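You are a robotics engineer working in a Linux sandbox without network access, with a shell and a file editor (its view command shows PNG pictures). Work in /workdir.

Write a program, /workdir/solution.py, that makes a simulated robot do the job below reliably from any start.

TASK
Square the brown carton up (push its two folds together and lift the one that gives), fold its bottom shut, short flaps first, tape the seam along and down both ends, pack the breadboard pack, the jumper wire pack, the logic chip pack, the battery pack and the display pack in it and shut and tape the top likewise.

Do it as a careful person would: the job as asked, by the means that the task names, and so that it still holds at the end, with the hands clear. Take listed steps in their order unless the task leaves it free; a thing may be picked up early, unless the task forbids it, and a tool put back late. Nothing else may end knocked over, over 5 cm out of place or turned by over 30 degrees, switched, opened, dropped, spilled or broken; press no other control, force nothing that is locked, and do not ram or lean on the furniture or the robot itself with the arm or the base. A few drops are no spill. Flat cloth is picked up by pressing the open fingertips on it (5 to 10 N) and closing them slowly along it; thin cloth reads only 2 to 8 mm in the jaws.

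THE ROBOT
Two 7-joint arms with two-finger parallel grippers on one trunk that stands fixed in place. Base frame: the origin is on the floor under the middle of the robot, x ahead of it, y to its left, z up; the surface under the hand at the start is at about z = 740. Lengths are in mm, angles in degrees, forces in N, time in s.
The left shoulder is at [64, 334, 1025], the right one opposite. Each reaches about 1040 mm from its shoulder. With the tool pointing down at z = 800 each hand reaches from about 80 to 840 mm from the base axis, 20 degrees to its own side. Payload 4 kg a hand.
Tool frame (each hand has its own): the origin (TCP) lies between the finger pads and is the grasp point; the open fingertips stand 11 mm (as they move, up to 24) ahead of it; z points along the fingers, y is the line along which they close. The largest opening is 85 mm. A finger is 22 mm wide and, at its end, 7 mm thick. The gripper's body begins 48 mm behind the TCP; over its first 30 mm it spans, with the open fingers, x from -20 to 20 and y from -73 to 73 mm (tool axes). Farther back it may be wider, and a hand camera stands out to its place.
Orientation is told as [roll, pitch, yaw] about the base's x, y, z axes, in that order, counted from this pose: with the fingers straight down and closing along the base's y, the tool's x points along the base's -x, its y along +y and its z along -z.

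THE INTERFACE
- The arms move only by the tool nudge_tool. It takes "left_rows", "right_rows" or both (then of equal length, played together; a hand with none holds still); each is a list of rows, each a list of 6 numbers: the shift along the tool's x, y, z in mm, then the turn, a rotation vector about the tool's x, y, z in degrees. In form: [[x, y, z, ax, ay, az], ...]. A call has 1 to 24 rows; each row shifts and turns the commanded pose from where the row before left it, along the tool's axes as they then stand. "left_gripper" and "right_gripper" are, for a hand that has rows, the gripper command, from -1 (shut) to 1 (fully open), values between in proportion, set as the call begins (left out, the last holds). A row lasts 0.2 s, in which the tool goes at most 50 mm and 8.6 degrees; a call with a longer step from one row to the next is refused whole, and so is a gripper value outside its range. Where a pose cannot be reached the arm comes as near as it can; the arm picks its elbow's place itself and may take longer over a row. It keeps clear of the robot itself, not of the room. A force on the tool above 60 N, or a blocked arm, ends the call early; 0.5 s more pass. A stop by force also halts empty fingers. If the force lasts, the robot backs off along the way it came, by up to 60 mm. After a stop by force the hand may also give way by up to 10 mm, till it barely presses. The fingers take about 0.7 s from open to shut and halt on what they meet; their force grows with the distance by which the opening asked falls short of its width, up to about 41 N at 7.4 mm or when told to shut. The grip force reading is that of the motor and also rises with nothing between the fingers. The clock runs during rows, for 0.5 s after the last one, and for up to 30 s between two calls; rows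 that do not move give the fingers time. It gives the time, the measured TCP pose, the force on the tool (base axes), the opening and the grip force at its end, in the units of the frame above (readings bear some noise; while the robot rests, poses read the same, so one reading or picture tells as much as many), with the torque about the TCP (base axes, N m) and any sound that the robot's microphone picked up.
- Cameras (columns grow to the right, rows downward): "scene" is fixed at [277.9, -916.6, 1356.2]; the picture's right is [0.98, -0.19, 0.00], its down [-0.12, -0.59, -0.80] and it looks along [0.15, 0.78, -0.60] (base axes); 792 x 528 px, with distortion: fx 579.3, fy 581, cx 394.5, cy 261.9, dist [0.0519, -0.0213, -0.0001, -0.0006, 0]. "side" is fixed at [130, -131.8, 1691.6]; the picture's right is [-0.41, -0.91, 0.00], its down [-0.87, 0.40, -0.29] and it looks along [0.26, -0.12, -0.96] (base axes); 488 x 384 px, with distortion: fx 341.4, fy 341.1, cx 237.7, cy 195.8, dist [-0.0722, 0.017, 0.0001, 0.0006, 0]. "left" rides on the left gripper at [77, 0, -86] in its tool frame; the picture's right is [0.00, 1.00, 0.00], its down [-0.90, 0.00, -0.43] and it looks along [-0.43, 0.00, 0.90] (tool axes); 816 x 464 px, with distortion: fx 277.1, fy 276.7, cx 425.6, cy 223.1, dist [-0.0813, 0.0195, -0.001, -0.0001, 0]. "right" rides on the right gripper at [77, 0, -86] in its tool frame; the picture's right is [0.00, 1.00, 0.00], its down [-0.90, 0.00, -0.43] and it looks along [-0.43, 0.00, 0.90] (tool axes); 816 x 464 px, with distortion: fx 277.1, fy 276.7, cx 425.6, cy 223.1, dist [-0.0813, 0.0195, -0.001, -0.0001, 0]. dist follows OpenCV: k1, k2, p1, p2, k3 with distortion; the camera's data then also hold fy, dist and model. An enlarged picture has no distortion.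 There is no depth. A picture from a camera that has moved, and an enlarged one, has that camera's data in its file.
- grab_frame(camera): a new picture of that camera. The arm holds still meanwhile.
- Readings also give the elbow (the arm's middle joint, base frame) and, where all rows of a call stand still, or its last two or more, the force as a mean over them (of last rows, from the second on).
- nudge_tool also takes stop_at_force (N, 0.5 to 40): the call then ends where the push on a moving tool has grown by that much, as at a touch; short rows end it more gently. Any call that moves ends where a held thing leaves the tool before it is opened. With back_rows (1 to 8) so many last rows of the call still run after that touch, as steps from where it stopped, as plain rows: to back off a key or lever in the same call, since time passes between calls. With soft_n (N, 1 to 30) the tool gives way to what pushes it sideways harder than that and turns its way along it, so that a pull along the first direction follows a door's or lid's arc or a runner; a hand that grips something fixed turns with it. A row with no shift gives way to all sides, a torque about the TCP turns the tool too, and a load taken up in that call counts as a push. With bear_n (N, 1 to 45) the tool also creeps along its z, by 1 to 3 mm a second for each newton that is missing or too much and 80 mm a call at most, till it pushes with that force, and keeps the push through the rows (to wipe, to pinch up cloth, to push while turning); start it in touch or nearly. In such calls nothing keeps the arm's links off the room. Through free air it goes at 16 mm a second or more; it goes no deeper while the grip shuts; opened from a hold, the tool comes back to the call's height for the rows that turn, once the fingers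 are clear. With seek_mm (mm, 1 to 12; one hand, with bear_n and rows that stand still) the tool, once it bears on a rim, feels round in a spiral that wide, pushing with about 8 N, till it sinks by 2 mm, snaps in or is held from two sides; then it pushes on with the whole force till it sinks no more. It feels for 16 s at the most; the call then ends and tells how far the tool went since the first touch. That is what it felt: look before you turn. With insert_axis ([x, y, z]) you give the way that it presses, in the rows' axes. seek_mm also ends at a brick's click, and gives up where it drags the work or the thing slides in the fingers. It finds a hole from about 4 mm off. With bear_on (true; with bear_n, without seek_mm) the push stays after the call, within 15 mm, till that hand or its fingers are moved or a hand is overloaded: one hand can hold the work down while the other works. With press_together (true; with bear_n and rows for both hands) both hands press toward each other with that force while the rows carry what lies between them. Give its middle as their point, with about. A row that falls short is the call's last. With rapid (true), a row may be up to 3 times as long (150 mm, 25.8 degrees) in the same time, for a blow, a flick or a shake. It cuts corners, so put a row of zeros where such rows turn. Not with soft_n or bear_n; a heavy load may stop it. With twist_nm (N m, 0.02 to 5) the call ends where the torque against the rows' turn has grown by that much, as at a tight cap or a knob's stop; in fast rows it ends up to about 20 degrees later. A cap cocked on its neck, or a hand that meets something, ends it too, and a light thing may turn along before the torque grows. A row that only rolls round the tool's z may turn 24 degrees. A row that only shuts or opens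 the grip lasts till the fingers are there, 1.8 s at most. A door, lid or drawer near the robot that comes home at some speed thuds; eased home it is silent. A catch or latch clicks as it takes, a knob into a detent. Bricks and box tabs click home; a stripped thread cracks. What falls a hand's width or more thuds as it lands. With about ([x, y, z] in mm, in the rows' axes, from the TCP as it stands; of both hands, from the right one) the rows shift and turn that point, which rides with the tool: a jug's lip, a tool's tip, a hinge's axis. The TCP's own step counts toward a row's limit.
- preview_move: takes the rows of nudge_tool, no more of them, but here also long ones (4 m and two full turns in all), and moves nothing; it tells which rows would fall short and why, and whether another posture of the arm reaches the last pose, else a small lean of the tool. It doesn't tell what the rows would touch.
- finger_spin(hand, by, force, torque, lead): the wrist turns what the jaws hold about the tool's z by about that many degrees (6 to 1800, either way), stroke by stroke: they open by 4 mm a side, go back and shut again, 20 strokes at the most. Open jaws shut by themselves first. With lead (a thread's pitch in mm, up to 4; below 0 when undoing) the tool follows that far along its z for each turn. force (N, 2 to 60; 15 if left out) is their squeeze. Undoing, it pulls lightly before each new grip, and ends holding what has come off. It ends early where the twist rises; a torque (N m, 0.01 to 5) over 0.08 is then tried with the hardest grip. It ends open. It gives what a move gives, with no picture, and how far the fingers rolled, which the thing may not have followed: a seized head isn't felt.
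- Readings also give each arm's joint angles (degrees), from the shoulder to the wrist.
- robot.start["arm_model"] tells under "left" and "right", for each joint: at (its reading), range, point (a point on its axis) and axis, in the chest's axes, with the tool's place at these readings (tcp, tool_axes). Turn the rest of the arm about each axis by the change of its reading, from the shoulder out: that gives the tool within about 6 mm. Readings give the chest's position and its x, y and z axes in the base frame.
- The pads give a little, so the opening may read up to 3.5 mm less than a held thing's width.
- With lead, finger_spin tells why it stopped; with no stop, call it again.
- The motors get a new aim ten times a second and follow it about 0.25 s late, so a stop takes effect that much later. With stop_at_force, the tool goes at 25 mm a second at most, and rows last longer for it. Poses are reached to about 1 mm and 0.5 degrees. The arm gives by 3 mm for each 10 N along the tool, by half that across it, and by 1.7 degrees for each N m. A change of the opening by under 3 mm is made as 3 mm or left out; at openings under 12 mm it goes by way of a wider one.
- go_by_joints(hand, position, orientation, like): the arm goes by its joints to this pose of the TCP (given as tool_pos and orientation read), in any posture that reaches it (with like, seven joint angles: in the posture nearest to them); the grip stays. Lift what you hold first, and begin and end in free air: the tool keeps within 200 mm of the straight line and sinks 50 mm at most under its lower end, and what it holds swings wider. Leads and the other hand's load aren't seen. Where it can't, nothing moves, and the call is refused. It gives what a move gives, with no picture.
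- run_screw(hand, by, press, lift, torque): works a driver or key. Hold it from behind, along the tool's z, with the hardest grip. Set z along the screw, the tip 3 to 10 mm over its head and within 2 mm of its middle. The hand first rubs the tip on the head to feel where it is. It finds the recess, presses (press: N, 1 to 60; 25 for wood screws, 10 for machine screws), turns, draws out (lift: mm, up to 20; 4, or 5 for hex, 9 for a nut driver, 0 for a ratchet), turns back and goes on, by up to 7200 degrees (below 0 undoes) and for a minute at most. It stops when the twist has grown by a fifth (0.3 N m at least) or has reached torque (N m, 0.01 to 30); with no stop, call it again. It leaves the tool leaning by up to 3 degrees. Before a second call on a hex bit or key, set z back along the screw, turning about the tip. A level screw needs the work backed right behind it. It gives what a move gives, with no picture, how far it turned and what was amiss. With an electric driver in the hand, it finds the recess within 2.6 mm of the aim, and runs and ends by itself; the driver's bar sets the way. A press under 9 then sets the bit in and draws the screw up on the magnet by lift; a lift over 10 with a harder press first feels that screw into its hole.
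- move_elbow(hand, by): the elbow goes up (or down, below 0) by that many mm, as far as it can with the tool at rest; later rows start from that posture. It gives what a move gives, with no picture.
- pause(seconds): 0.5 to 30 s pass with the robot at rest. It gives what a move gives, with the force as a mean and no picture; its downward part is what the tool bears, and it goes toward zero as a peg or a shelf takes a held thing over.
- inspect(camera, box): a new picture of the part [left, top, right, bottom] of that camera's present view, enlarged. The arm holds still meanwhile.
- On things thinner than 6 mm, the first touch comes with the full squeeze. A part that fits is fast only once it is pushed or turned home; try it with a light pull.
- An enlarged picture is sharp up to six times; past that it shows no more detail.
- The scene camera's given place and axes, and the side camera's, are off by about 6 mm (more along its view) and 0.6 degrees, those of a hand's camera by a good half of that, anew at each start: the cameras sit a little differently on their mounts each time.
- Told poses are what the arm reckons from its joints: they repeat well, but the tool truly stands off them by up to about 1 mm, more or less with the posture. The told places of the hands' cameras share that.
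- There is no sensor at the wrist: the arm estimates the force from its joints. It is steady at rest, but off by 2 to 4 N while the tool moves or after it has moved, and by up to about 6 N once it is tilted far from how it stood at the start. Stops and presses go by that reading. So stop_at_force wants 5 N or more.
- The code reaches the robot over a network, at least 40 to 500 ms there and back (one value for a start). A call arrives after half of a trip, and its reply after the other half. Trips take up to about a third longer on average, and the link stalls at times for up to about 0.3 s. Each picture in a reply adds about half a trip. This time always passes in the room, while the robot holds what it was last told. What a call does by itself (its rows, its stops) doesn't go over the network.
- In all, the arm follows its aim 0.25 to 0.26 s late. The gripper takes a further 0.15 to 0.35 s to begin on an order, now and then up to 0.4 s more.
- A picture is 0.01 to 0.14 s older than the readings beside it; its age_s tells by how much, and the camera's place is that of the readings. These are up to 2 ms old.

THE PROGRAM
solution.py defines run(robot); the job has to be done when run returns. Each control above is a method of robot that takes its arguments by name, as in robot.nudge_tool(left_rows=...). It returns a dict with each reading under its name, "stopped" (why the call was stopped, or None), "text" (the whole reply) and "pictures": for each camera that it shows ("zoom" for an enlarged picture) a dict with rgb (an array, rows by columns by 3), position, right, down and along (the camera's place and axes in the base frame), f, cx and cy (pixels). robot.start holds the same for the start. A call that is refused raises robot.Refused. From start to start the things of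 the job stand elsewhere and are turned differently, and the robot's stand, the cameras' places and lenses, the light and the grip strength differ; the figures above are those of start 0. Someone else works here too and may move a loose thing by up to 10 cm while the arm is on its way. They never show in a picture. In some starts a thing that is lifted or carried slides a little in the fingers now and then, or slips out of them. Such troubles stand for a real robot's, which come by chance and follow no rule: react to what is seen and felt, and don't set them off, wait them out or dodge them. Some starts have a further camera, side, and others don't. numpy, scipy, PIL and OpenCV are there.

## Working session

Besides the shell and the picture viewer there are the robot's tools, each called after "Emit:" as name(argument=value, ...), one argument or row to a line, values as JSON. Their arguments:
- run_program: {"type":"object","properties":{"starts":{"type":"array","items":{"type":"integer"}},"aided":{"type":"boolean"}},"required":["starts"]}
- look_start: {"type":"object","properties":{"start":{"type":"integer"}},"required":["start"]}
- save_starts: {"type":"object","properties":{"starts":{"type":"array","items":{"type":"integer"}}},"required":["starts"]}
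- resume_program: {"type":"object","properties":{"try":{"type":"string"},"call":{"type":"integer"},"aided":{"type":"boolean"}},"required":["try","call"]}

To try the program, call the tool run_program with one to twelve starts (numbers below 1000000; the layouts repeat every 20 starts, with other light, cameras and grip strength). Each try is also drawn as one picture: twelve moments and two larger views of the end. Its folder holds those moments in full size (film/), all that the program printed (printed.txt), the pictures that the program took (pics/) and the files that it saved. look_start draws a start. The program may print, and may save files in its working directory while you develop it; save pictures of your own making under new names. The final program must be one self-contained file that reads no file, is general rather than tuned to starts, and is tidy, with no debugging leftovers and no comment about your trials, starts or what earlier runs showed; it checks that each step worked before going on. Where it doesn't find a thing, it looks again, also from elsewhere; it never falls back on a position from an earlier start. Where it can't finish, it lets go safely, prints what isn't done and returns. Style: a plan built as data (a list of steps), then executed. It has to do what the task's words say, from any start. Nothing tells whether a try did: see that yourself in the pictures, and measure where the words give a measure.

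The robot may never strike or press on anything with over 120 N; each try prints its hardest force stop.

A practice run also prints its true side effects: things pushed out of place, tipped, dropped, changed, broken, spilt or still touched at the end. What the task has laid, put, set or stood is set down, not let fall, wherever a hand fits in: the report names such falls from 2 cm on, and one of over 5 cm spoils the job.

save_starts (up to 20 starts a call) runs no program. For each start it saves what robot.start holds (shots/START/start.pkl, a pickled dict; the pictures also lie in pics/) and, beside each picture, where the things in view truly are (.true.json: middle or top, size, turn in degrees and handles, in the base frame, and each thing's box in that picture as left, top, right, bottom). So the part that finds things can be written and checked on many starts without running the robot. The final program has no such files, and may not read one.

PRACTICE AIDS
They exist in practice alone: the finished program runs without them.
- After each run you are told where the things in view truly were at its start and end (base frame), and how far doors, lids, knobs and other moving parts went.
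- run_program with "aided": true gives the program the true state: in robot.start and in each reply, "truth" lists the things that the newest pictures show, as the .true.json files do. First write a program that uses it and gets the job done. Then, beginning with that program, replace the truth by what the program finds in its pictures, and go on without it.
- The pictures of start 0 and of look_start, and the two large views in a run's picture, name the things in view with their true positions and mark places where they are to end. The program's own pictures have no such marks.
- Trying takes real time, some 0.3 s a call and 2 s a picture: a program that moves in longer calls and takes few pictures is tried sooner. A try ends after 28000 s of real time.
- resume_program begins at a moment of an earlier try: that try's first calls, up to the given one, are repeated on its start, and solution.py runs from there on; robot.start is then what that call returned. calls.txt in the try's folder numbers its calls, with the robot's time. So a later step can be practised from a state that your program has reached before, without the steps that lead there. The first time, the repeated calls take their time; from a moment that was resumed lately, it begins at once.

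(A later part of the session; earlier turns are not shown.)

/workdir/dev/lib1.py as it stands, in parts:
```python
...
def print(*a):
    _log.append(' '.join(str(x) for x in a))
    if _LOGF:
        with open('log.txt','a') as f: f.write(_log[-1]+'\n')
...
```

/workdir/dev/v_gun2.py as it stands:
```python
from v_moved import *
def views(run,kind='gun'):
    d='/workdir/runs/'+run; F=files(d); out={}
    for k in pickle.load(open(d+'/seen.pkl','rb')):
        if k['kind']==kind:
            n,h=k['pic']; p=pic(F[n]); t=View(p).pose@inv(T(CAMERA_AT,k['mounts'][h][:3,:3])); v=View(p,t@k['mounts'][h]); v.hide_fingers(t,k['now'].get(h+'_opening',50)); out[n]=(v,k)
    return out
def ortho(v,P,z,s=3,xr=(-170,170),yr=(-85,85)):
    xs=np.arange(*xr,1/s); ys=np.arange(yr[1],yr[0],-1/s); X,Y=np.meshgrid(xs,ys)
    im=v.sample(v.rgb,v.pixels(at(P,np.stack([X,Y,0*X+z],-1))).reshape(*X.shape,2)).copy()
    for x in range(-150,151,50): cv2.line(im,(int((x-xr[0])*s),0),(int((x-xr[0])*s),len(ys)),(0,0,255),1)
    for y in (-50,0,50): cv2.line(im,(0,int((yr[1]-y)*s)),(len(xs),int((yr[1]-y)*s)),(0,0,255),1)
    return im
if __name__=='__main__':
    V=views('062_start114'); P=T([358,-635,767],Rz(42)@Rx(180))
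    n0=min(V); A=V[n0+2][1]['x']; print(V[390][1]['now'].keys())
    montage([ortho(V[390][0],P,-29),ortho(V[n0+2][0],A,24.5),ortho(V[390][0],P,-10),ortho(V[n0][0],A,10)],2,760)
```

```bash
cd /workdir && sed -n 330,852p src/d_job.py | grep -v '#dev' | head -270
```

```text
    def tumble(self, walls, yaw, inward=0., aside=0., turn=90.):
        """Clamp two opposite walls between the hands, turn the carton and set it on the work place.

        walls: 0 for the long ones, 1 for the ends; inward: how far from the middle toward the open end
        the hands take hold; aside: how far to the right of the work place.
        """
        arms, carton = self.arms, self.carton
        axis = carton.frame[:3, walls] * np.sign(carton.frame[1, walls])
        start, start_yaw = carton.frame[:3, 3], heading(axis) - 90
        turned = Rz(-start_yaw) @ carton.frame[:3, :3]

        def carrier(share, clear=0.):
            axes = Rz(start_yaw + share * (yaw - start_yaw)) @ Ry(turn * share)
            place = start[:2] + share * (self.place - [0, aside] - start[:2])
            return T(np.r_[place, carton.rest_height(axes @ turned) + clear], axes)

        def clamp(hand, gap):
            out = np.array([0, SIDE[hand], 0])
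            axes = Ry(-18 if hand == 'left' else -33) @ attitude(-90 * SIDE[hand], 55, 90 * SIDE[hand])
            return touching(out * ((WIDTH, LENGTH)[walls] + CARD + gap) - inward * turned[:, 2], out, axes, 40)

        def both(stages, **options):
            arms.move(**{h: [frame @ clamp(h, gap) for frame, gap in stages] for h in HANDS}, **options)

        after = carton.moved_to(carrier(1) @ T(rotation=turned))
        over = carton.highest() - start[2] + 20
        arms.fly('left', carrier(0, over + 100) @ clamp('left', 35), ELBOW_OUT)
        both([(carrier(0, over), 35), (carrier(0), 25)], lw=40, rw=40)
        self.check_unmoved()
        both([(carrier(0), 4), (carrier(0), -9)], step=12)
        self.rivals = [after]
        both([(carrier(0, 20), -9)], step=15)
        both([(carrier(share, 20), -9) for share in np.linspace(0, 1, 10)[1:]], step=25, turn=6)
        self.carton, self.rivals = after, [carton]
        both([(carrier(1, 5), -9), (carrier(1), -9)], step=8)
        both([(carrier(1), 3), (carrier(1, 20), 22)], step=12)
        both([(carrier(1, after.highest() - after.frame[2, 3] + 20), 35)])

    def turn_carton(self, wanted=None):
        """Slide the carton by one long flap to the work place, and turn it to the yaw wanted, or for taping."""
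        arms, wanted = self.arms, wanted or taping_yaw(self.place)
        top, goal = self.look_at_carton(), T(np.r_[self.place, self.carton.top()[2, 3]], Rz(wanted))
        for attempt in range(3):
            if self.is_placed(wanted):
                return
            carton = self.carton
            pinch = T([WIDTH - 55 * sin(carton.flaps[1]), WIDTH * sin(carton.skew), 55 - CARD], attitude(90))
            arms.move(left=T([0, 100, 0]) @ arms.aimed['left'], right=raised(top @ pinch, 70), rw=50)
            self.check_unmoved()
            if arms.move(right=top @ pinch, step=25):
                raise Trouble('the fingers did not get round the flap')
            arms.move(rw=0, wait=4)
            way = [between(top, goal, share) @ raised(pinch, 2) for share in np.linspace(0, 1, 6)]
            arms.move(right=way + [goal @ pinch], step=15, turn=5)
            arms.move(rw=40, wait=3)
            arms.move(right=raised(goal @ pinch, 80))
            self.carton = carton._replace(frame=goal @ T([0, 0, -LID]))
            top = self.look_at_carton()
        if not self.is_placed(wanted):
            raise Trouble('the carton does not stay at the work place')

    def is_placed(self, yaw, slack=1.):
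        frame = self.carton.frame
        return norm(frame[:2, 3] - self.place) < 15 * slack and abs(wrap(heading(frame[:3, 0]) - yaw)) < 4 * slack

    # ------------------------------------------------------------ flaps

    def fold_short_flaps(self, bend):
        """Both hands push the short flaps in past level at once, and hold them till they have set."""
        arms = self.arms
        self.look_at_carton()
        if self.carton.flaps[2] >= 45:
            return
        self.turn_carton(ACROSS)
        top = self.carton.top()

        def pose(hand, fold, gap=0.):
            side = SIDE[hand]
            out = np.array([0, side, 0.])
            normal = out * cos(fold) + UP * sin(fold)
            point = [0, side * LENGTH, SHORT_HINGE - LID] + 55 * (UP * cos(fold) - out * sin(fold)) + normal * (CARD + gap)
            return top @ touching(point, normal, attitude(90 * side, 12, 90 * side), 0)

        def both(folds, gap=0., lift=0., **options):
            arms.move(**{h: [raised(pose(h, f, gap), lift) for f in folds] for h in HANDS}, **options)

        both([0], 18, 70, lw=0, rw=0)
        self.check_unmoved()
        both([0], 18)
        both(np.linspace(0, bend, 10), step=12)
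        arms.pause(12)
        both(np.linspace(bend, 60, 5), step=20)
        both([55], 10, 80)
        if self.expect(self.carton.folded(0, 0, 0.6 * bend)).flaps[2] < 30:
            raise Trouble('the short flaps have not stayed in')

    def fold_long_flaps(self):
        """The right hand keeps the short flaps level while the left folds its flap; then the right folds its own."""
        arms = self.arms
        self.look_at_carton()
        if min(self.carton.flaps[:2]) >= 35:
            return
        self.turn_carton()
        top = self.carton.top()

        def bridge(height):
            return top @ tips_at([50, 0, SHORT_HINGE - LID + CARD + height], attitude(0), OPEN)

        def on_edge(fold, gap=0.):
            lean = np.interp(fold, [0, 50], [24, 40])
            edge = np.array([-WIDTH + FLAP * sin(fold) - CARD * cos(fold), 20, FLAP * cos(fold) + CARD * (sin(fold) - 1)])
            slope = min(lean, 90 - fold)
            heel = edge - 14 * np.array([cos(slope), 0, sin(slope)]) + [0, 0, gap]
            axes = attitude(0, lean, 180)
            return top @ tips_at(heel + FINGER * axes[:, 0], axes, 60)

        def outside(fold, gap=0.):
            normal = np.array([cos(fold), 0, sin(fold)])
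            point = np.array([WIDTH - 55 * sin(fold), 10, 55 * cos(fold) - CARD]) + normal * (CARD + gap)
            return top @ touching(point, normal, attitude(0, 28, 0), 60)

        start = self.carton.flaps[0]
        arms.move(left=on_edge(start, 50), right=bridge(130), lw=60, rw=OPEN)
        self.check_unmoved()
        arms.move(left=on_edge(start, 8), right=bridge(35), step=30)
        arms.move(right=bridge(-2), step=12)
        arms.move(left=[on_edge(max(start, fold), gap) for fold, gap in ((0, -5), (10, -6), (20, -6))], step=6)
        arms.move(left=[on_edge(max(start, 35), -5), on_edge(50, -4)], step=8)
        arms.keep_pressing('left')
        arms.move(right=[bridge(60), bridge(110)], step=30)
        arms.move(left=[on_edge(65, -4), on_edge(80, -4), on_edge(90, -11)], right=raised(outside(0, 20), 50), rw=60, step=12)
        arms.keep_pressing('left')
        arms.move(right=[outside(0, 20), outside(0, 5)], step=25)
        arms.move(right=[outside(fold) for fold in (0, 10, 20, 35)] + [outside(50, -1), outside(68, -3)], step=8)
        arms.keep_pressing('right')
        arms.move(left=[on_edge(90), on_edge(75), on_edge(60), on_edge(45), on_edge(40, 30)], step=15)
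        arms.move(right=[outside(80, -4), outside(90, -6)], step=8)
        arms.pause(5)
        arms.move(right=[outside(75), outside(60), outside(45), raised(outside(40), 40)], step=15)
        if min(self.expect(*(self.carton.folded(*long, 88) for long in ((48, 48), (48, 8), (8, 48)))).flaps[:2]) < 35:
            raise Trouble('the long flaps have not stayed in')

    # ------------------------------------------------------------ packing

    def pack(self, name):
        """Take a pack across its width and set it on its stack in the carton."""
        arms, pack = self.arms, PACKS[name]
        width, height = pack.size[1:]
        lean, facing, along = ((0, -90, 35), (15, 90, -53))[pack.stack]
        if not self.packed or self.eyes.carton_has_moved(self.carton):
            self.turn_carton(ACROSS)
        floor = CARD - SHORT_HINGE + sum(PACKS[other].size[2] for other in self.packed if PACKS[other].stack == pack.stack)
        goal = self.carton.frame @ tips_at([0, along, floor + 7], attitude(facing, lean, facing), width)

        def is_in():
            arms.go(left=self.hover(goal))
            return self.eyes.pack(name, at(self.carton.frame, [0, along, floor + height / 2]), 50) is not None

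        if self.taken_from is None or not is_in():
            self.take_pack(name, tips_at([0, 0, 7 - height / 2], attitude(0, lean, 0), width))
            way = [within_reach('left', pose) for pose in arms.level_way('left', self.high_over(goal))]
            arms.move(left=way + [self.hover(goal)])
            self.check_unmoved()
            self.set_pack_down(goal, self.hover(goal))
            if not is_in():
                print('The %s was set down in the carton, but is not seen to lie level there.' % name)
        self.packed.append(name)
        self.taken_from = None

    def hover(self, pose, clear=35):
        """The pose, raised to just above the carton's flaps."""
        return raised(pose, self.carton.highest() + clear - pose[2, 3])

    def high_over(self, pose):
        return within_reach('left', self.hover(pose, 58))

    def take_pack(self, name, grip):
        arms, width = self.arms, PACKS[name].size[1]

        def awkward(pose):
            roll = abs(wrap(heading(pose[:3, 0]) - arms.outward('left', pose)))
            room = min(distance_to(self.carton.frame, (2 * WIDTH, 2 * LENGTH), at(pose, HAND)),
                       self.front + 430 - at(pose, HAND)[:, 0].max())
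            return (roll / 20 + max(roll - 165, 0) * 9 + max(25 - room, 0) + max(stretch('left', pose) - 640, 0)
                    - 25 * arms.is_near('left', raised(pose, 55)))

        def best_hold():
            return min((self.packs[name] @ T(rotation=Rz(turn)) @ grip for turn in (0, 180)), key=awkward)

        if name not in self.packs:
            self.look_at_pack(name)
        arms.go(left=self.high_over(best_hold()), lw=width + 14)
        self.look_at_pack(name)
        hold = best_hold()
        for attempt in range(3):
            if not arms.is_near('left', hold, 300, 30):
                arms.move(left=self.high_over(hold))
            arms.move(left=raised(hold, 55))
            self.look_at_pack(name)
            hold = best_hold()
            if arms.is_near('left', raised(hold, 55)):
                break
        else:
            raise Trouble('the %s was not found at rest' % name)
        arms.move(left=raised(hold, 28), step=20)
        if arms.move(left=hold, step=6, stop_at_force=9) and arms.pose('left')[2, 3] > hold[2, 3] + 4:
            self.draw_pack_clear(name, inv(self.packs[name]) @ hold)
            raise Trouble('the fingers did not get down beside the %s' % name)
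        arms.move(lw=0, wait=4)
        if abs(arms.opening('left') - width + 1) > 5:
            raise Trouble('the fingers did not close on the %s' % name)
        arms.holding['left'], self.taken_from = width, hold
        arms.move(left=raised(hold, 40), step=12)
        arms.move(left=self.high_over(hold), step=35)

    def draw_pack_clear(self, name, grip):
        """Press on a pack and slide it to the nearest spot that leaves room for the fingers beside it."""
        arms, (_, width, height) = self.arms, PACKS[name].size
        arms.move(left=raised(arms.aimed['left'], 90), step=25)
        self.packs.clear()
        for other in PACKS:
            if other not in self.packed:
                self.look_at_pack(other)
        pack = self.packs[name]
        body = at(pack, along_edges(box(T(), PACKS[name].size)[-1:], 8)[0].reshape(-1, 3))
        fingers = at(pack, [(x, side * (width / 2 + out), 0) for x in (-16, -5, 5, 16) for out in (7, 16) for side in (-1, 1)])
        in_tray = distance_to(self.tray, TRAY, pack[:3, 3]) < 0
        others = [(pose, PACKS[other].size) for other, pose in self.packs.items() if other != name]
        others += [] if in_tray else [(self.tray, TRAY)]

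        def merit(shift):
            points = np.r_[fingers + shift, body + shift, body + shift / 2]
            room = min([4] + [distance_to(pose, size, points) for pose, size in others])
            rim = (TRAY[:2] / 2 - abs(at(inv(self.tray), body + shift)[:, :2])).min() if in_tray else 9
            return room + min(rim - 6, 0) - 0.08 * norm(shift)

        shift = max(np.mgrid[-48:49:4, -48:49:4, :1].reshape(3, -1).T, key=merit)
        if shift.any():
            press = pack @ touching([0, 0, height / 2 - 4], UP, grip[:3, :3], width - 18)
            arms.go(left=self.high_over(press), lw=width - 18)
            arms.move(left=raised(press, 25))
            arms.move(left=press, step=6)
            arms.move(left=T(shift * (1 + 3 / norm(shift))) @ press, step=4)
            arms.move(left=raised(arms.aimed['left'], 60), step=20)
            self.packs[name] = T(shift) @ pack

    def set_pack_down(self, goal, over):
        arms, width = self.arms, self.arms.holding['left']
        arms.move(left=arms.level_way('left', over) + [raised(goal, 45), raised(goal, 20)], step=25)
        arms.move(left=raised(goal, -8), step=3, stop_at_force=6)
        arms.holding['left'] = 0
        arms.move(lw=width + 8, wait=3)
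        arms.move(left=[raised(goal, 40), over], step=35)

    # ------------------------------------------------------------ the tape gun

    def take_gun(self, lean, lift):
        arms, grip = self.arms, gun_grip(lean)
        arms.go(right=over_gun(self.gun), rw=50)
        self.look_at_gun()
        if not is_on(ON_PLATE, self.gun):
            raise Trouble('the tape gun has fallen over')
        for attempt in range(3):
            arms.go(right=raised(self.gun @ grip, 60))
            closer = self.eyes.gun()
            self.gun = self.gun if closer is None else closer
            if arms.is_near('right', raised(self.gun @ grip, 60)):
                break
        if self.gun_home is None:
```

```bash
cd /workdir; cp -r src dev/src_069; ./build final; wc solution.py; n=$(grep -n "def take_gun" solution.py | cut -d: -f1); sed -n "$n,\$p" solution.py
```

```text
 1813 10958 89679 solution.py
    def take_gun(self, lean, lift):
        arms, grip = self.arms, gun_grip(lean)
        arms.go(right=over_gun(self.gun), rw=50)
        self.look_at_gun()
        if not is_on(ON_PLATE, self.gun):
            raise Trouble('the tape gun has fallen over')
        for attempt in range(3):
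            arms.go(right=raised(self.gun @ grip, 60))
            closer = self.eyes.gun()
            self.gun = self.gun if closer is None else closer
            if arms.is_near('right', raised(self.gun @ grip, 60)):
                break
        if self.gun_home is None:
            self.gun_home = self.gun
        self.lift_gun(grip, HANDLE, lift)

    def lift_gun(self, grip, width, lift):
        arms = self.arms
        if arms.move(right=[raised(self.gun @ grip, 35), self.gun @ grip], step=6, stop_at_force=12):
            raise Trouble('the fingers did not get down beside the tape gun')
        arms.move(rw=0, wait=5)
        if abs(arms.opening('right') - width) > width / 4:
            raise Trouble('the fingers did not close on the tape gun')
        arms.holding['right'], self.grip = width, grip
        arms.move(right=raised(self.gun @ grip, 30), step=12)
        arms.move(right=above(self.gun @ grip, lift), step=30)

    def carrying_height(self, where):
        """Low over the table if the gun stays on its side of the carton and hardly turns, else over the carton."""
        turn = heading((where[:3, :3] @ self.gun[:3, :3].T)[:, 0])
        return 40 if abs(turn) < 35 and self.gun[1, 3] < self.place[1] - 190 else self.carton.highest() - TABLE + 50

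    def tip_gun(self):
        """Give a fallen gun a quarter turn: by the handle from its hub onto its nose, by the roll onto its plate."""
        arms, gun, spot, yaw = self.arms, self.gun, np.array([self.place[0], self.place[1] - 215]), -20
        if is_on(ON_HUB, gun):
            grips = {lean: T(HANDLE_AT - [30, 0, 0], ON_HUB @ attitude(0, lean, 180)) for lean in (10, 0, -10, -20)}
            lean = next((lean for lean in grips if stretch('right', gun @ grips[lean]) > 258), -20)
            grip, width = grips[lean], HANDLE
            level = resting_gun(spot + [60, -40], Rz(yaw - heading(gun[:3, 0])) @ gun[:3, :3])
            goal = level if lean < 0 else resting_gun(spot - [0, 80], Rz(yaw) @ ON_NOSE)
        else:
            facing = heading(gun[:3, 2]) - 90
            axes = attitude(facing, 28 * is_on(ON_NOSE, gun), facing)
            grip, width = inv(gun) @ T(at(gun, ROLL_AT), axes) @ T([0, 0, -20]), 56
            level = resting_gun(spot, Rz(yaw - facing) @ gun[:3, :3])
            goal = resting_gun(spot - 55 * Rz(yaw)[:2, 1], swing(57, yaw - 90) @ level[:3, :3])
        height = max(self.carrying_height(level), 60)
        arms.go(right=above(gun @ grip, 170), rw=min(width + 40, OPEN))
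        try:
            self.lift_gun(grip, width, height)
            arms.move(right=arms.level_way('right', raised(level @ grip, height)), step=35)
            arms.move(right=[raised(goal @ grip, 60), raised(goal @ grip, 20)], step=25)
        finally:
            if arms.holding['right']:
                arms.holding['right'], self.gun = 0, arms.aimed['right'] @ inv(grip)
                arms.move(right=raised(arms.aimed['right'], TABLE - at(self.gun, ROLL_AT)[2]), step=5, stop_at_force=7)
                arms.move(rw=min(width + 40, OPEN), wait=4)
        out = arms.aimed['right'] @ T([0, 0, -60])
        arms.move(right=[out, raised(out, 30), above(T(out[:3, 3], attitude(yaw)), 220)], step=15)

    def check_grip(self):
        """Measure how the gun sits in the fingers."""
        grip = self.eyes.grip(self.grip)
        if grip is not None:
            self.grip = grip
        if grip is None or grip_lean(grip) > GUN_LEAN + 14:
            raise Trouble('the tape gun has turned in the fingers')

    def lay_gun(self, where):
        """Lower the gun till it touches. If it hangs nose down, let it down the rest of the way round its nose."""
        arms = self.arms

        def sag():
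            return max(grip_lean(self.grip) - handle_lean(where) - 8, 0)

        def propped(angle):
            return where @ nodded(NOSE_AT, angle) @ nodded(HANDLE_AT, sag() - angle) @ self.grip

        height = max(40, arms.aimed['right'][2, 3] - where[2, 3])
        arms.move(right=[raised(propped(0), height), raised(propped(0), min(height, CARRY))])
        grip = self.eyes.grip(self.grip)
        if grip is not None:
            self.grip = grip
            arms.move(right=[raised(propped(sag()), rise) for rise in (40, 20)], step=30)
        arms.move(right=raised(propped(0), -8), step=4, stop_at_force=7)
        left_over = arms.pose('right')[2, 3] - propped(0)[2, 3]
        if left_over > 10:
            angle = np.degrees(np.arcsin(min(left_over / 185, 1)))
            arms.move(right=[raised(arms.aimed['right'], 10), raised(propped(angle), 10)], step=20)
            arms.move(right=[propped(a) for a in np.linspace(angle, -3, 8)], step=5, stop_at_force=15)
        arms.holding['right'], self.gun, self.grip = 0, where, None
        arms.move(rw=50, wait=4)
        arms.move(right=[raised(arms.aimed['right'], 60), over_gun(where)], step=35)
        self.look_at_gun()

    def gun_lies_at(self, where):
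        off = step_between(where, self.gun)
        return not self.arms.holding['right'] and norm(off[:3]) < 20 and norm(off[3:]) < 12

    def move_gun(self, where):
        askew = abs(heading(self.gun[:3, 0])) > 35
        self.take_gun(0 if askew else min(handle_lean(self.gun), handle_lean(where)), self.carrying_height(where))
        self.lay_gun(where)
        self.gun_rest = where

    def put_gun_down(self, for_good=False):
        """Lay the gun where it rests between uses or, for good, where it was found."""
        if self.gun_home is None:
            return
        rest = self.gun_home if self.gun_rest is None else self.gun_rest
        if self.arms.holding['right']:
            self.lay_gun(rest)
        else:
            self.look_at_gun()
        self.see_gun_to(self.gun_home if for_good else rest)

    def see_gun_to(self, where):
        """Make sure that the gun lies on its plate at a place."""
        for attempt in range(5):
            if self.gun_lies_at(where):
                self.grip = None
                return
            if not is_on(ON_PLATE, self.gun):
                self.look_at_gun()
            self.arms.go(left=self.aside())
            if is_on(ON_PLATE, self.gun):
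                self.move_gun(where)
            else:
                self.tip_gun()
                self.look_at_gun()
        raise Trouble('the tape gun does not lie in its place')

    def tape_seam(self):
        """Roll the tape up the far end, along the seam and down the near end, while the left hand holds."""
        arms = self.arms
        if self.grip is not None or not is_on(ON_PLATE, self.gun):
            self.put_gun_down()
        self.look_at_carton()
        if not self.is_placed(taping_yaw(self.place)):
            self.tumble(0, taping_yaw(self.place) + 90, turn=0)
        self.take_gun(GUN_LEAN, CARRY)
        arms.fly('right', T([40, 0, 0]) @ raised(self.gun @ self.grip, CARRY))
        self.check_grip()
        top = self.look_at_carton()
        if not self.is_placed(taping_yaw(self.place), 1.5):
            raise Trouble('the carton is not at the work place')

        def straddle(height):
            axes = attitude(36, 36, 216)
            return top @ tips_at(np.array([3, -45, height]) + FINGER * axes[:, 0], axes, OPEN)

        def anchor(height, x=-58):
            axes = attitude(0, 45, 180)
            return top @ tips_at(np.array([x, 0, height]) + FINGER * axes[:, 0], axes, OPEN)

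        def roll(*stages, **options):
            arms.move(right=[top @ gun_upright(*stage) @ self.grip for stage in stages], **options)

        def beside(u):
            return top @ T([150, 0, 60], Ry(-35)) @ gun_upright(u, 0, -25) @ self.grip

        def against_end(free, depth):
            """Where the roller, which was sent to u = free, has to be sent to press on the end wall there."""
            lag = at(inv(top) @ arms.pose('right') @ inv(self.grip), ROLLER_AT)[1] - free
            return np.sign(free) * (end - depth) - lag

        end = LENGTH + CARD + ROLLER
        arms.move(left=straddle(70))
        self.check_unmoved()
        arms.move(left=[straddle(45), straddle(-12)], step=12)
        arms.keep_pressing('left')
        arms.move(right=beside(110))
        roll((end + 10, 30, -5), (end + 12, 5, -3))
        self.check_grip()
        arms.sounds.clear()
        roll((end + 8, -TAB, 1), step=25)
        far = against_end(end + 8, 11)
        roll((far, -TAB, 1), step=5, wait=1)
        roll((far, -8, 1), step=8)
        roll((end - 8, 4, 1), (end - 11, 10, 0), (end - 20, 9.5, 0), (end - 30, 7, 0), step=4)
        roll((37, 6, -5), step=10)
        if not any('rip' in sound for sound in arms.sounds):
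            raise Trouble('the tape has not caught')
        arms.keep_pressing('right')
        arms.move(left=straddle(40), step=20)
        arms.move(left=[T(top[:3, :3] @ [-80, -10, 0]) @ straddle(50), anchor(40, -75), anchor(10)], step=35)
        arms.move(left=anchor(-13), step=8)
        arms.keep_pressing('left')
        self.check_grip()
        roll((-10, 6, -15), (-60, 5, -38), (-104, 5, -55), step=10, turn=4)
        roll((10 - end, 7, -55), (2 - end, 5, -55), (-end - 10, 2, -55), (-end - 10, -9, -55), step=4)
        near = against_end(-end - 10, 10)
        roll((near, -9, -55), step=4, wait=1)
        roll((near, -TAB, -55), step=6)
        roll((near - 6, -TAB, -42), (-1 - end, -TAB, -25), step=6, turn=3)
        roll((-end - 30, -TAB, -20), step=15)
        roll((-end - 35, 30, -25, 12), step=25)
        arms.move(left=[anchor(10), anchor(90, -110)], step=30)
        arms.move(right=beside(-end))
        arms.move(right=T([40, 0, 0]) @ raised(self.gun @ self.grip, CARRY))
        arms.go(right=arms.aimed['right'])
        if min(self.expect(self.carton.folded(90, 90, 90)).flaps[:2]) < 65:
            raise Trouble('the tape does not hold the flaps shut')
        self.carton = self.carton.folded(90, 90, 90)
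        self.check_tape()

    def check_tape(self):
        """Look for the tape on the seam and, from beyond each end, on that end."""
        top = self.carton.top()
        for side in (0, -1, 1):
            if side:
                self.arms.move(left=camera_over(at(top, [0, 190 * side, 0]), top[2, 3] - TABLE + 190, WATCH, 25))
            if not self.eyes.tape(top, side):
                raise Trouble('the tape is missing on the %s' % ('seam', 'far end', 'near end')[side])


def plan():
    """The steps of the job: what each does, the method that does it and that method's arguments."""
    def shut(end, bend):
        return [('fold the short %s flaps' % end, Job.fold_short_flaps, bend),
                ('fold the long %s flaps' % end, Job.fold_long_flaps),
                ('tape the %s' % end, Job.tape_seam),
                ('put the tape gun down', Job.put_gun_down, end == 'top')]

    return [('find the things', Job.survey),
            ('square the carton up', Job.square_carton),
            ('stand it bottom up', Job.stand_carton, True, 1, -10),
            *shut('bottom', 125),
            ('turn the carton on its end', Job.stand_carton, False, 0, -7),
            ('turn the carton on its bottom', Job.stand_carton, True, 0, -2, 18, 35),
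            *[('pack the %s' % name, Job.pack, name) for name in PACKS],
            *shut('top', 103)]


def carry_out(job, what, method, *arguments):
    """Do one step. After a trouble the hands draw back and the step begins anew. Tells whether it got done."""
    for attempt in range(TRIES):
        try:
            method(job, *arguments)
            return True
        except (Trouble, ValueError, IndexError, cv2.error) as trouble:
            print('Could not %s: %s.' % (what, trouble))
            job.retreat()
    return False


def run(robot):
    job, steps = Job(robot), plan()
    for number, step in enumerate(steps):
        if not carry_out(job, *step):
            job.let_go()
            print('Not done: %s.' % '; '.join(rest[0] for rest in steps[number:]))
            return
    print('The carton is packed, and taped at the bottom and at the top.')
```

```bash
cd /workdir && grep -n "dev\b\|dev\.\|#dev\|truth\|open(" solution.py | head; ./py -c "import ast;ast.parse(open('solution.py').read());print('ok')"; ./py -m pyflakes solution.py 2>&1 | head; awk 'length>130' solution.py | wc -l; md5sum solution.py; cat dev/v_tape.py
```

```text
ok
python3.13: No module named pyflakes
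0
df52948595da2dc87880aa9746cf0031  solution.py
"""v_tape.py RUN...: the three tape checks of both ends, unfolded"""
from v_gun2 import *
import glob,os
rows=[]
for run in sys.argv[1:]:
    V=views(run,'tape'); ims=[]
    for n,(v,k) in V.items():
        top,end,share=k['x']
        if end: P=np.stack(np.meshgrid(np.arange(-60,60),[end*(LENGTH+CARD)],np.arange(0,-96,-1),indexing='ij'),-1)[:,0].transpose(1,0,2)
        else: P=np.stack(np.meshgrid(np.arange(-48,48),np.arange(-115,115),[0],indexing='ij'),-1)[:,:,0]
        im=v.sample(v.rgb,v.pixels(at(top,P)).reshape(*P.shape[:2],2)).astype(float); ims.append(np.clip(im*150/np.percentile(im[...,0],70),0,255).astype(np.uint8)); ims.append(np.full((96,3,3),255,np.uint8))
    im=np.hstack(ims); cv2.putText(im,run[-3:],(2,12),0,.45,(255,255,0),1); rows.append(im)
W=max(r.shape[1] for r in rows); cv2.imwrite('/workdir/view/a.png',np.vstack([np.pad(r,((0,3),(0,W-r.shape[1]),(0,0))) for r in rows])[...,::-1])
```

```bash
cd /workdir && a=$(grep -n "^# -* the arms" solution.py | cut -d: -f1); b=$(grep -n "def picture" solution.py | cut -d: -f1); c=$(grep -n "^# -* the job" solution.py | cut -d: -f1); sed -n "$((b+2)),$((b+160))p" solution.py
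```

```text
# ---------------------------------------------------------------- the things

LENGTH, WIDTH = 107.0, 76.5         # from the carton's middle to the middle of its end and long walls
CARD = 1.8                          # half the thickness of the card
FLAP = 75.0
FLAP_SHARES = 0.95, 0.94            # how much of its wall's width a long and a short flap have
LONG_HINGE, SHORT_HINGE = 46.0, 42.0
LID = LONG_HINGE + CARD             # from the carton's middle to the outside of its shut flaps
FLAT = -87.0                        # the skew of the flat carton
ROLLER = 12.0                       # radius of the tape gun's roller
ROLLER_AT = np.array([141.5, -51., 0.])
HANDLE, HANDLE_AT = 22.0, np.array([-45., -19.3, 0.])     # the handle's width, and where it is held
NOSE_AT = np.array([150., -51., -29.])
HUB, HUB_AT = 36.7, np.array([35.5, 8.7, 24.5])      # radius and middle of the red disc in the roll
ROLL, ROLL_AT = 54.0, HUB_AT * [1, 1, 0]
GUN_SIZE = np.array([307., 125., 58.])      # as it lies on its side
GUN_LEAN = 32                       # how far back the hand leans when it takes the gun for taping
TAB = 45.0                          # how far the tape runs down each end
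TRAY = np.array([290., 180., 12.])
TRAY_FLOOR = TABLE + 4
LABEL, LABEL_AT = 24.2, 4.5         # the length of the white label on a pack, and how far it is off the middle

Pack = namedtuple('Pack', 'size hues stack')
PACKS = {'breadboard pack': Pack((86, 56, 18), (200, 236), 0),
         'jumper wire pack': Pack((76, 44, 28), (14, 34), 1),
         'logic chip pack': Pack((62, 42, 24), (95, 150), 1),
         'battery pack': Pack((66, 50, 26), (38, 64), 0),
         'display pack': Pack((52, 40, 22), (-15, 13), 0)}


def box(pose, size):
    """The corners of a box's six faces."""
    square = np.array([(-1, -1), (1, -1), (1, 1), (-1, 1)])
    faces = [np.roll(np.c_[np.full(4, side), square], axis, 1) for axis in range(3) for side in (-1, 1)]
    return at(pose, np.array(faces) * size / 2)


def distance_to(pose, size, points):
    """How far, on the table, the nearest of the points lies from a box."""
    beyond = abs(at(inv(pose), points)[..., :2]) - np.array(size[:2]) / 2
    return (norm(np.maximum(beyond, 0), axis=-1) + np.minimum(beyond.max(-1), 0)).min()


class Carton(namedtuple('Carton', 'frame skew flaps under', defaults=(0., np.zeros(4), np.zeros(4)))):
    """The carton. Its frame has x across, y along the seam and z toward the end being worked on.

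    skew: how far it is out of square; flaps: how far those of that end are folded in, the long ones
    (left, right) and then the short ones (near, far); under: those of the other end.
    """

    def top(self):
        """The frame of the upper flaps' outside, once they are shut."""
        return self.frame @ T([0, 0, LID])

    def ground(self):
        """The frame of the wall on which it lies, with y toward the left fold."""
        return T(np.r_[at(self.frame, [0, -75 * sin(self.skew), 0])[:2], TABLE], Rz(heading(self.frame[:3, 1]) - 90))

    def faces(self):
        """The corners of both faces of the four walls and the eight flaps, in the carton's frame."""
        across, along = np.array([cos(self.skew), sin(self.skew), 0]), np.array([0, 1., 0])
        middle = np.array([-WIDTH * across, WIDTH * across, -LENGTH * along, LENGTH * along])
        half = np.array([LENGTH * along] * 2 + [WIDTH * across] * 2)
        out = np.array([[-1, 0, 0], [1, 0, 0], [across[1], -across[0], 0], [-across[1], across[0], 0]])
        hinge = np.outer([LONG_HINGE] * 2 + [SHORT_HINGE] * 2, UP)
        panels = [(middle - hinge, half, 2 * hinge, out)]
        for sign, folds in ((1, self.flaps[:, None]), (-1, self.under[:, None])):
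            panels.append((middle + sign * hinge, half * np.repeat(FLAP_SHARES, 2)[:, None],
                           FLAP * (sign * UP * cos(folds) - out * sin(folds)), out * cos(folds) + sign * UP * sin(folds)))
        root, half, reach, normal = (np.concatenate(part) for part in zip(*panels))
        corners = np.stack([root - half, root + half, root + half + reach, root - half + reach], 1)
        return np.concatenate([corners + side * CARD * normal[:, None] for side in (-1, 1)])

    def corners(self):
        return at(self.frame, self.faces())

    def highest(self):
        return self.corners()[..., 2].max()

    def rest_height(self, axes):
        """The height of the middle when the carton, turned like this, touches the table."""
        return TABLE - (self.faces() @ axes[2]).min()

    def moved_to(self, frame):
        """The carton in another pose; turned upside down, its other end is the one being worked on."""
        if frame[2, 2] < -0.9:
            return Carton(frame @ T(rotation=Rx(180)), -self.skew, self.under, self.flaps)
        return self._replace(frame=frame)

    def folded(self, left, right, short):
        return self._replace(flaps=np.array([left, right, short, short], float))

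    def varied(self, numbers):
        """The carton shifted in x and y, turned, skewed and with its flaps folded further by these numbers."""
        skew = self.skew + numbers[3]
        rise = WIDTH * (cos(skew) - cos(self.skew)) * abs(self.frame[2, 0])
        frame = T(self.frame[:3, 3] + [numbers[0], numbers[1], rise], Rz(numbers[2]) @ self.frame[:3, :3])
        return Carton(frame, skew, self.flaps + numbers[4:], self.under)


def lying_carton(ground, skew):
    """The carton as it lies on a long wall, with its bottom toward the robot."""
    return Carton(ground @ T([0, 75 * sin(skew), CARD + WIDTH * cos(skew)], Ry(-90)), skew)


def drum(middle, radius, *levels):
    """Points round a part of the gun that has its axis along z."""
    return np.array([middle + [radius * cos(a), radius * sin(a), z] for a in range(0, 360, 20) for z in levels])


BARE, RED, TAPED = range(3)
GUN_PARTS = (       # from the side with the plate to the side with the hub
    (BARE, np.array([(-39, 23, -29), (63, 24, -29), (143, -50, -29), (136, -59, -29), (-39, -33, -29)])),
    (RED, drum(ROLL_AT, HUB, -24.5)),
    (RED, box(T(HANDLE_AT - [44, 0, 0]), (128, 21, 28)).reshape(-1, 3)),
    (TAPED, np.r_[drum(ROLLER_AT, ROLLER, -24, 24), drum(ROLL_AT + [49, 22, 0], 1, -24, 24)]),
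    (TAPED, drum(ROLL_AT, ROLL, -24, 24)),
    (RED, drum(ROLL_AT, HUB, 24.5)))
ON_PLATE, ON_HUB, ON_NOSE = np.eye(3), Rx(180), Ry(50) @ Rx(-90)
GUN_RESTS = ON_PLATE, ON_HUB, ON_NOSE, Ry(-27) @ Rx(-90), Ry(-6) @ Rx(90)


def resting_gun(place, axes):
    """The gun's pose when, turned like this, it touches the table with its roll over a place. The handle may overhang."""
    lowest = min((points @ axes[2]).min() for colour, points in GUN_PARTS if colour != RED)
    return T(np.r_[place[:2] - (axes @ ROLL_AT)[:2], TABLE - lowest], axes)


def is_on(rest, gun):
    return gun[2, :3] @ rest[2] > 0.9


def gun_grip(lean):
    """The tool's pose in the gun's frame (x to the nose, z up as it lies) when it takes the handle."""
    return T(HANDLE_AT, attitude(0, lean, 180))


def grip_lean(grip):
    return norm(lean_and_facing(grip)[0])


def nodded(point, angle):
    """A turn of the lying gun, nose down, about one of its points."""
    return T(point, Ry(angle)) @ T(-point)


def gun_upright(u, z, lean, tilt=0.):
    """The gun's pose in the frame of the carton's top, with its roller at (0, u, z), leaning along the seam and across."""
    return T([0, u, z], Ry(-tilt) @ Rx(-lean) @ Ry(90)) @ T(-ROLLER_AT)


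# ---------------------------------------------------------------- pictures

class View:
    """A picture with its camera, whose pose is the one told unless a better one is given."""

    def __init__(self, picture, pose=None):
```

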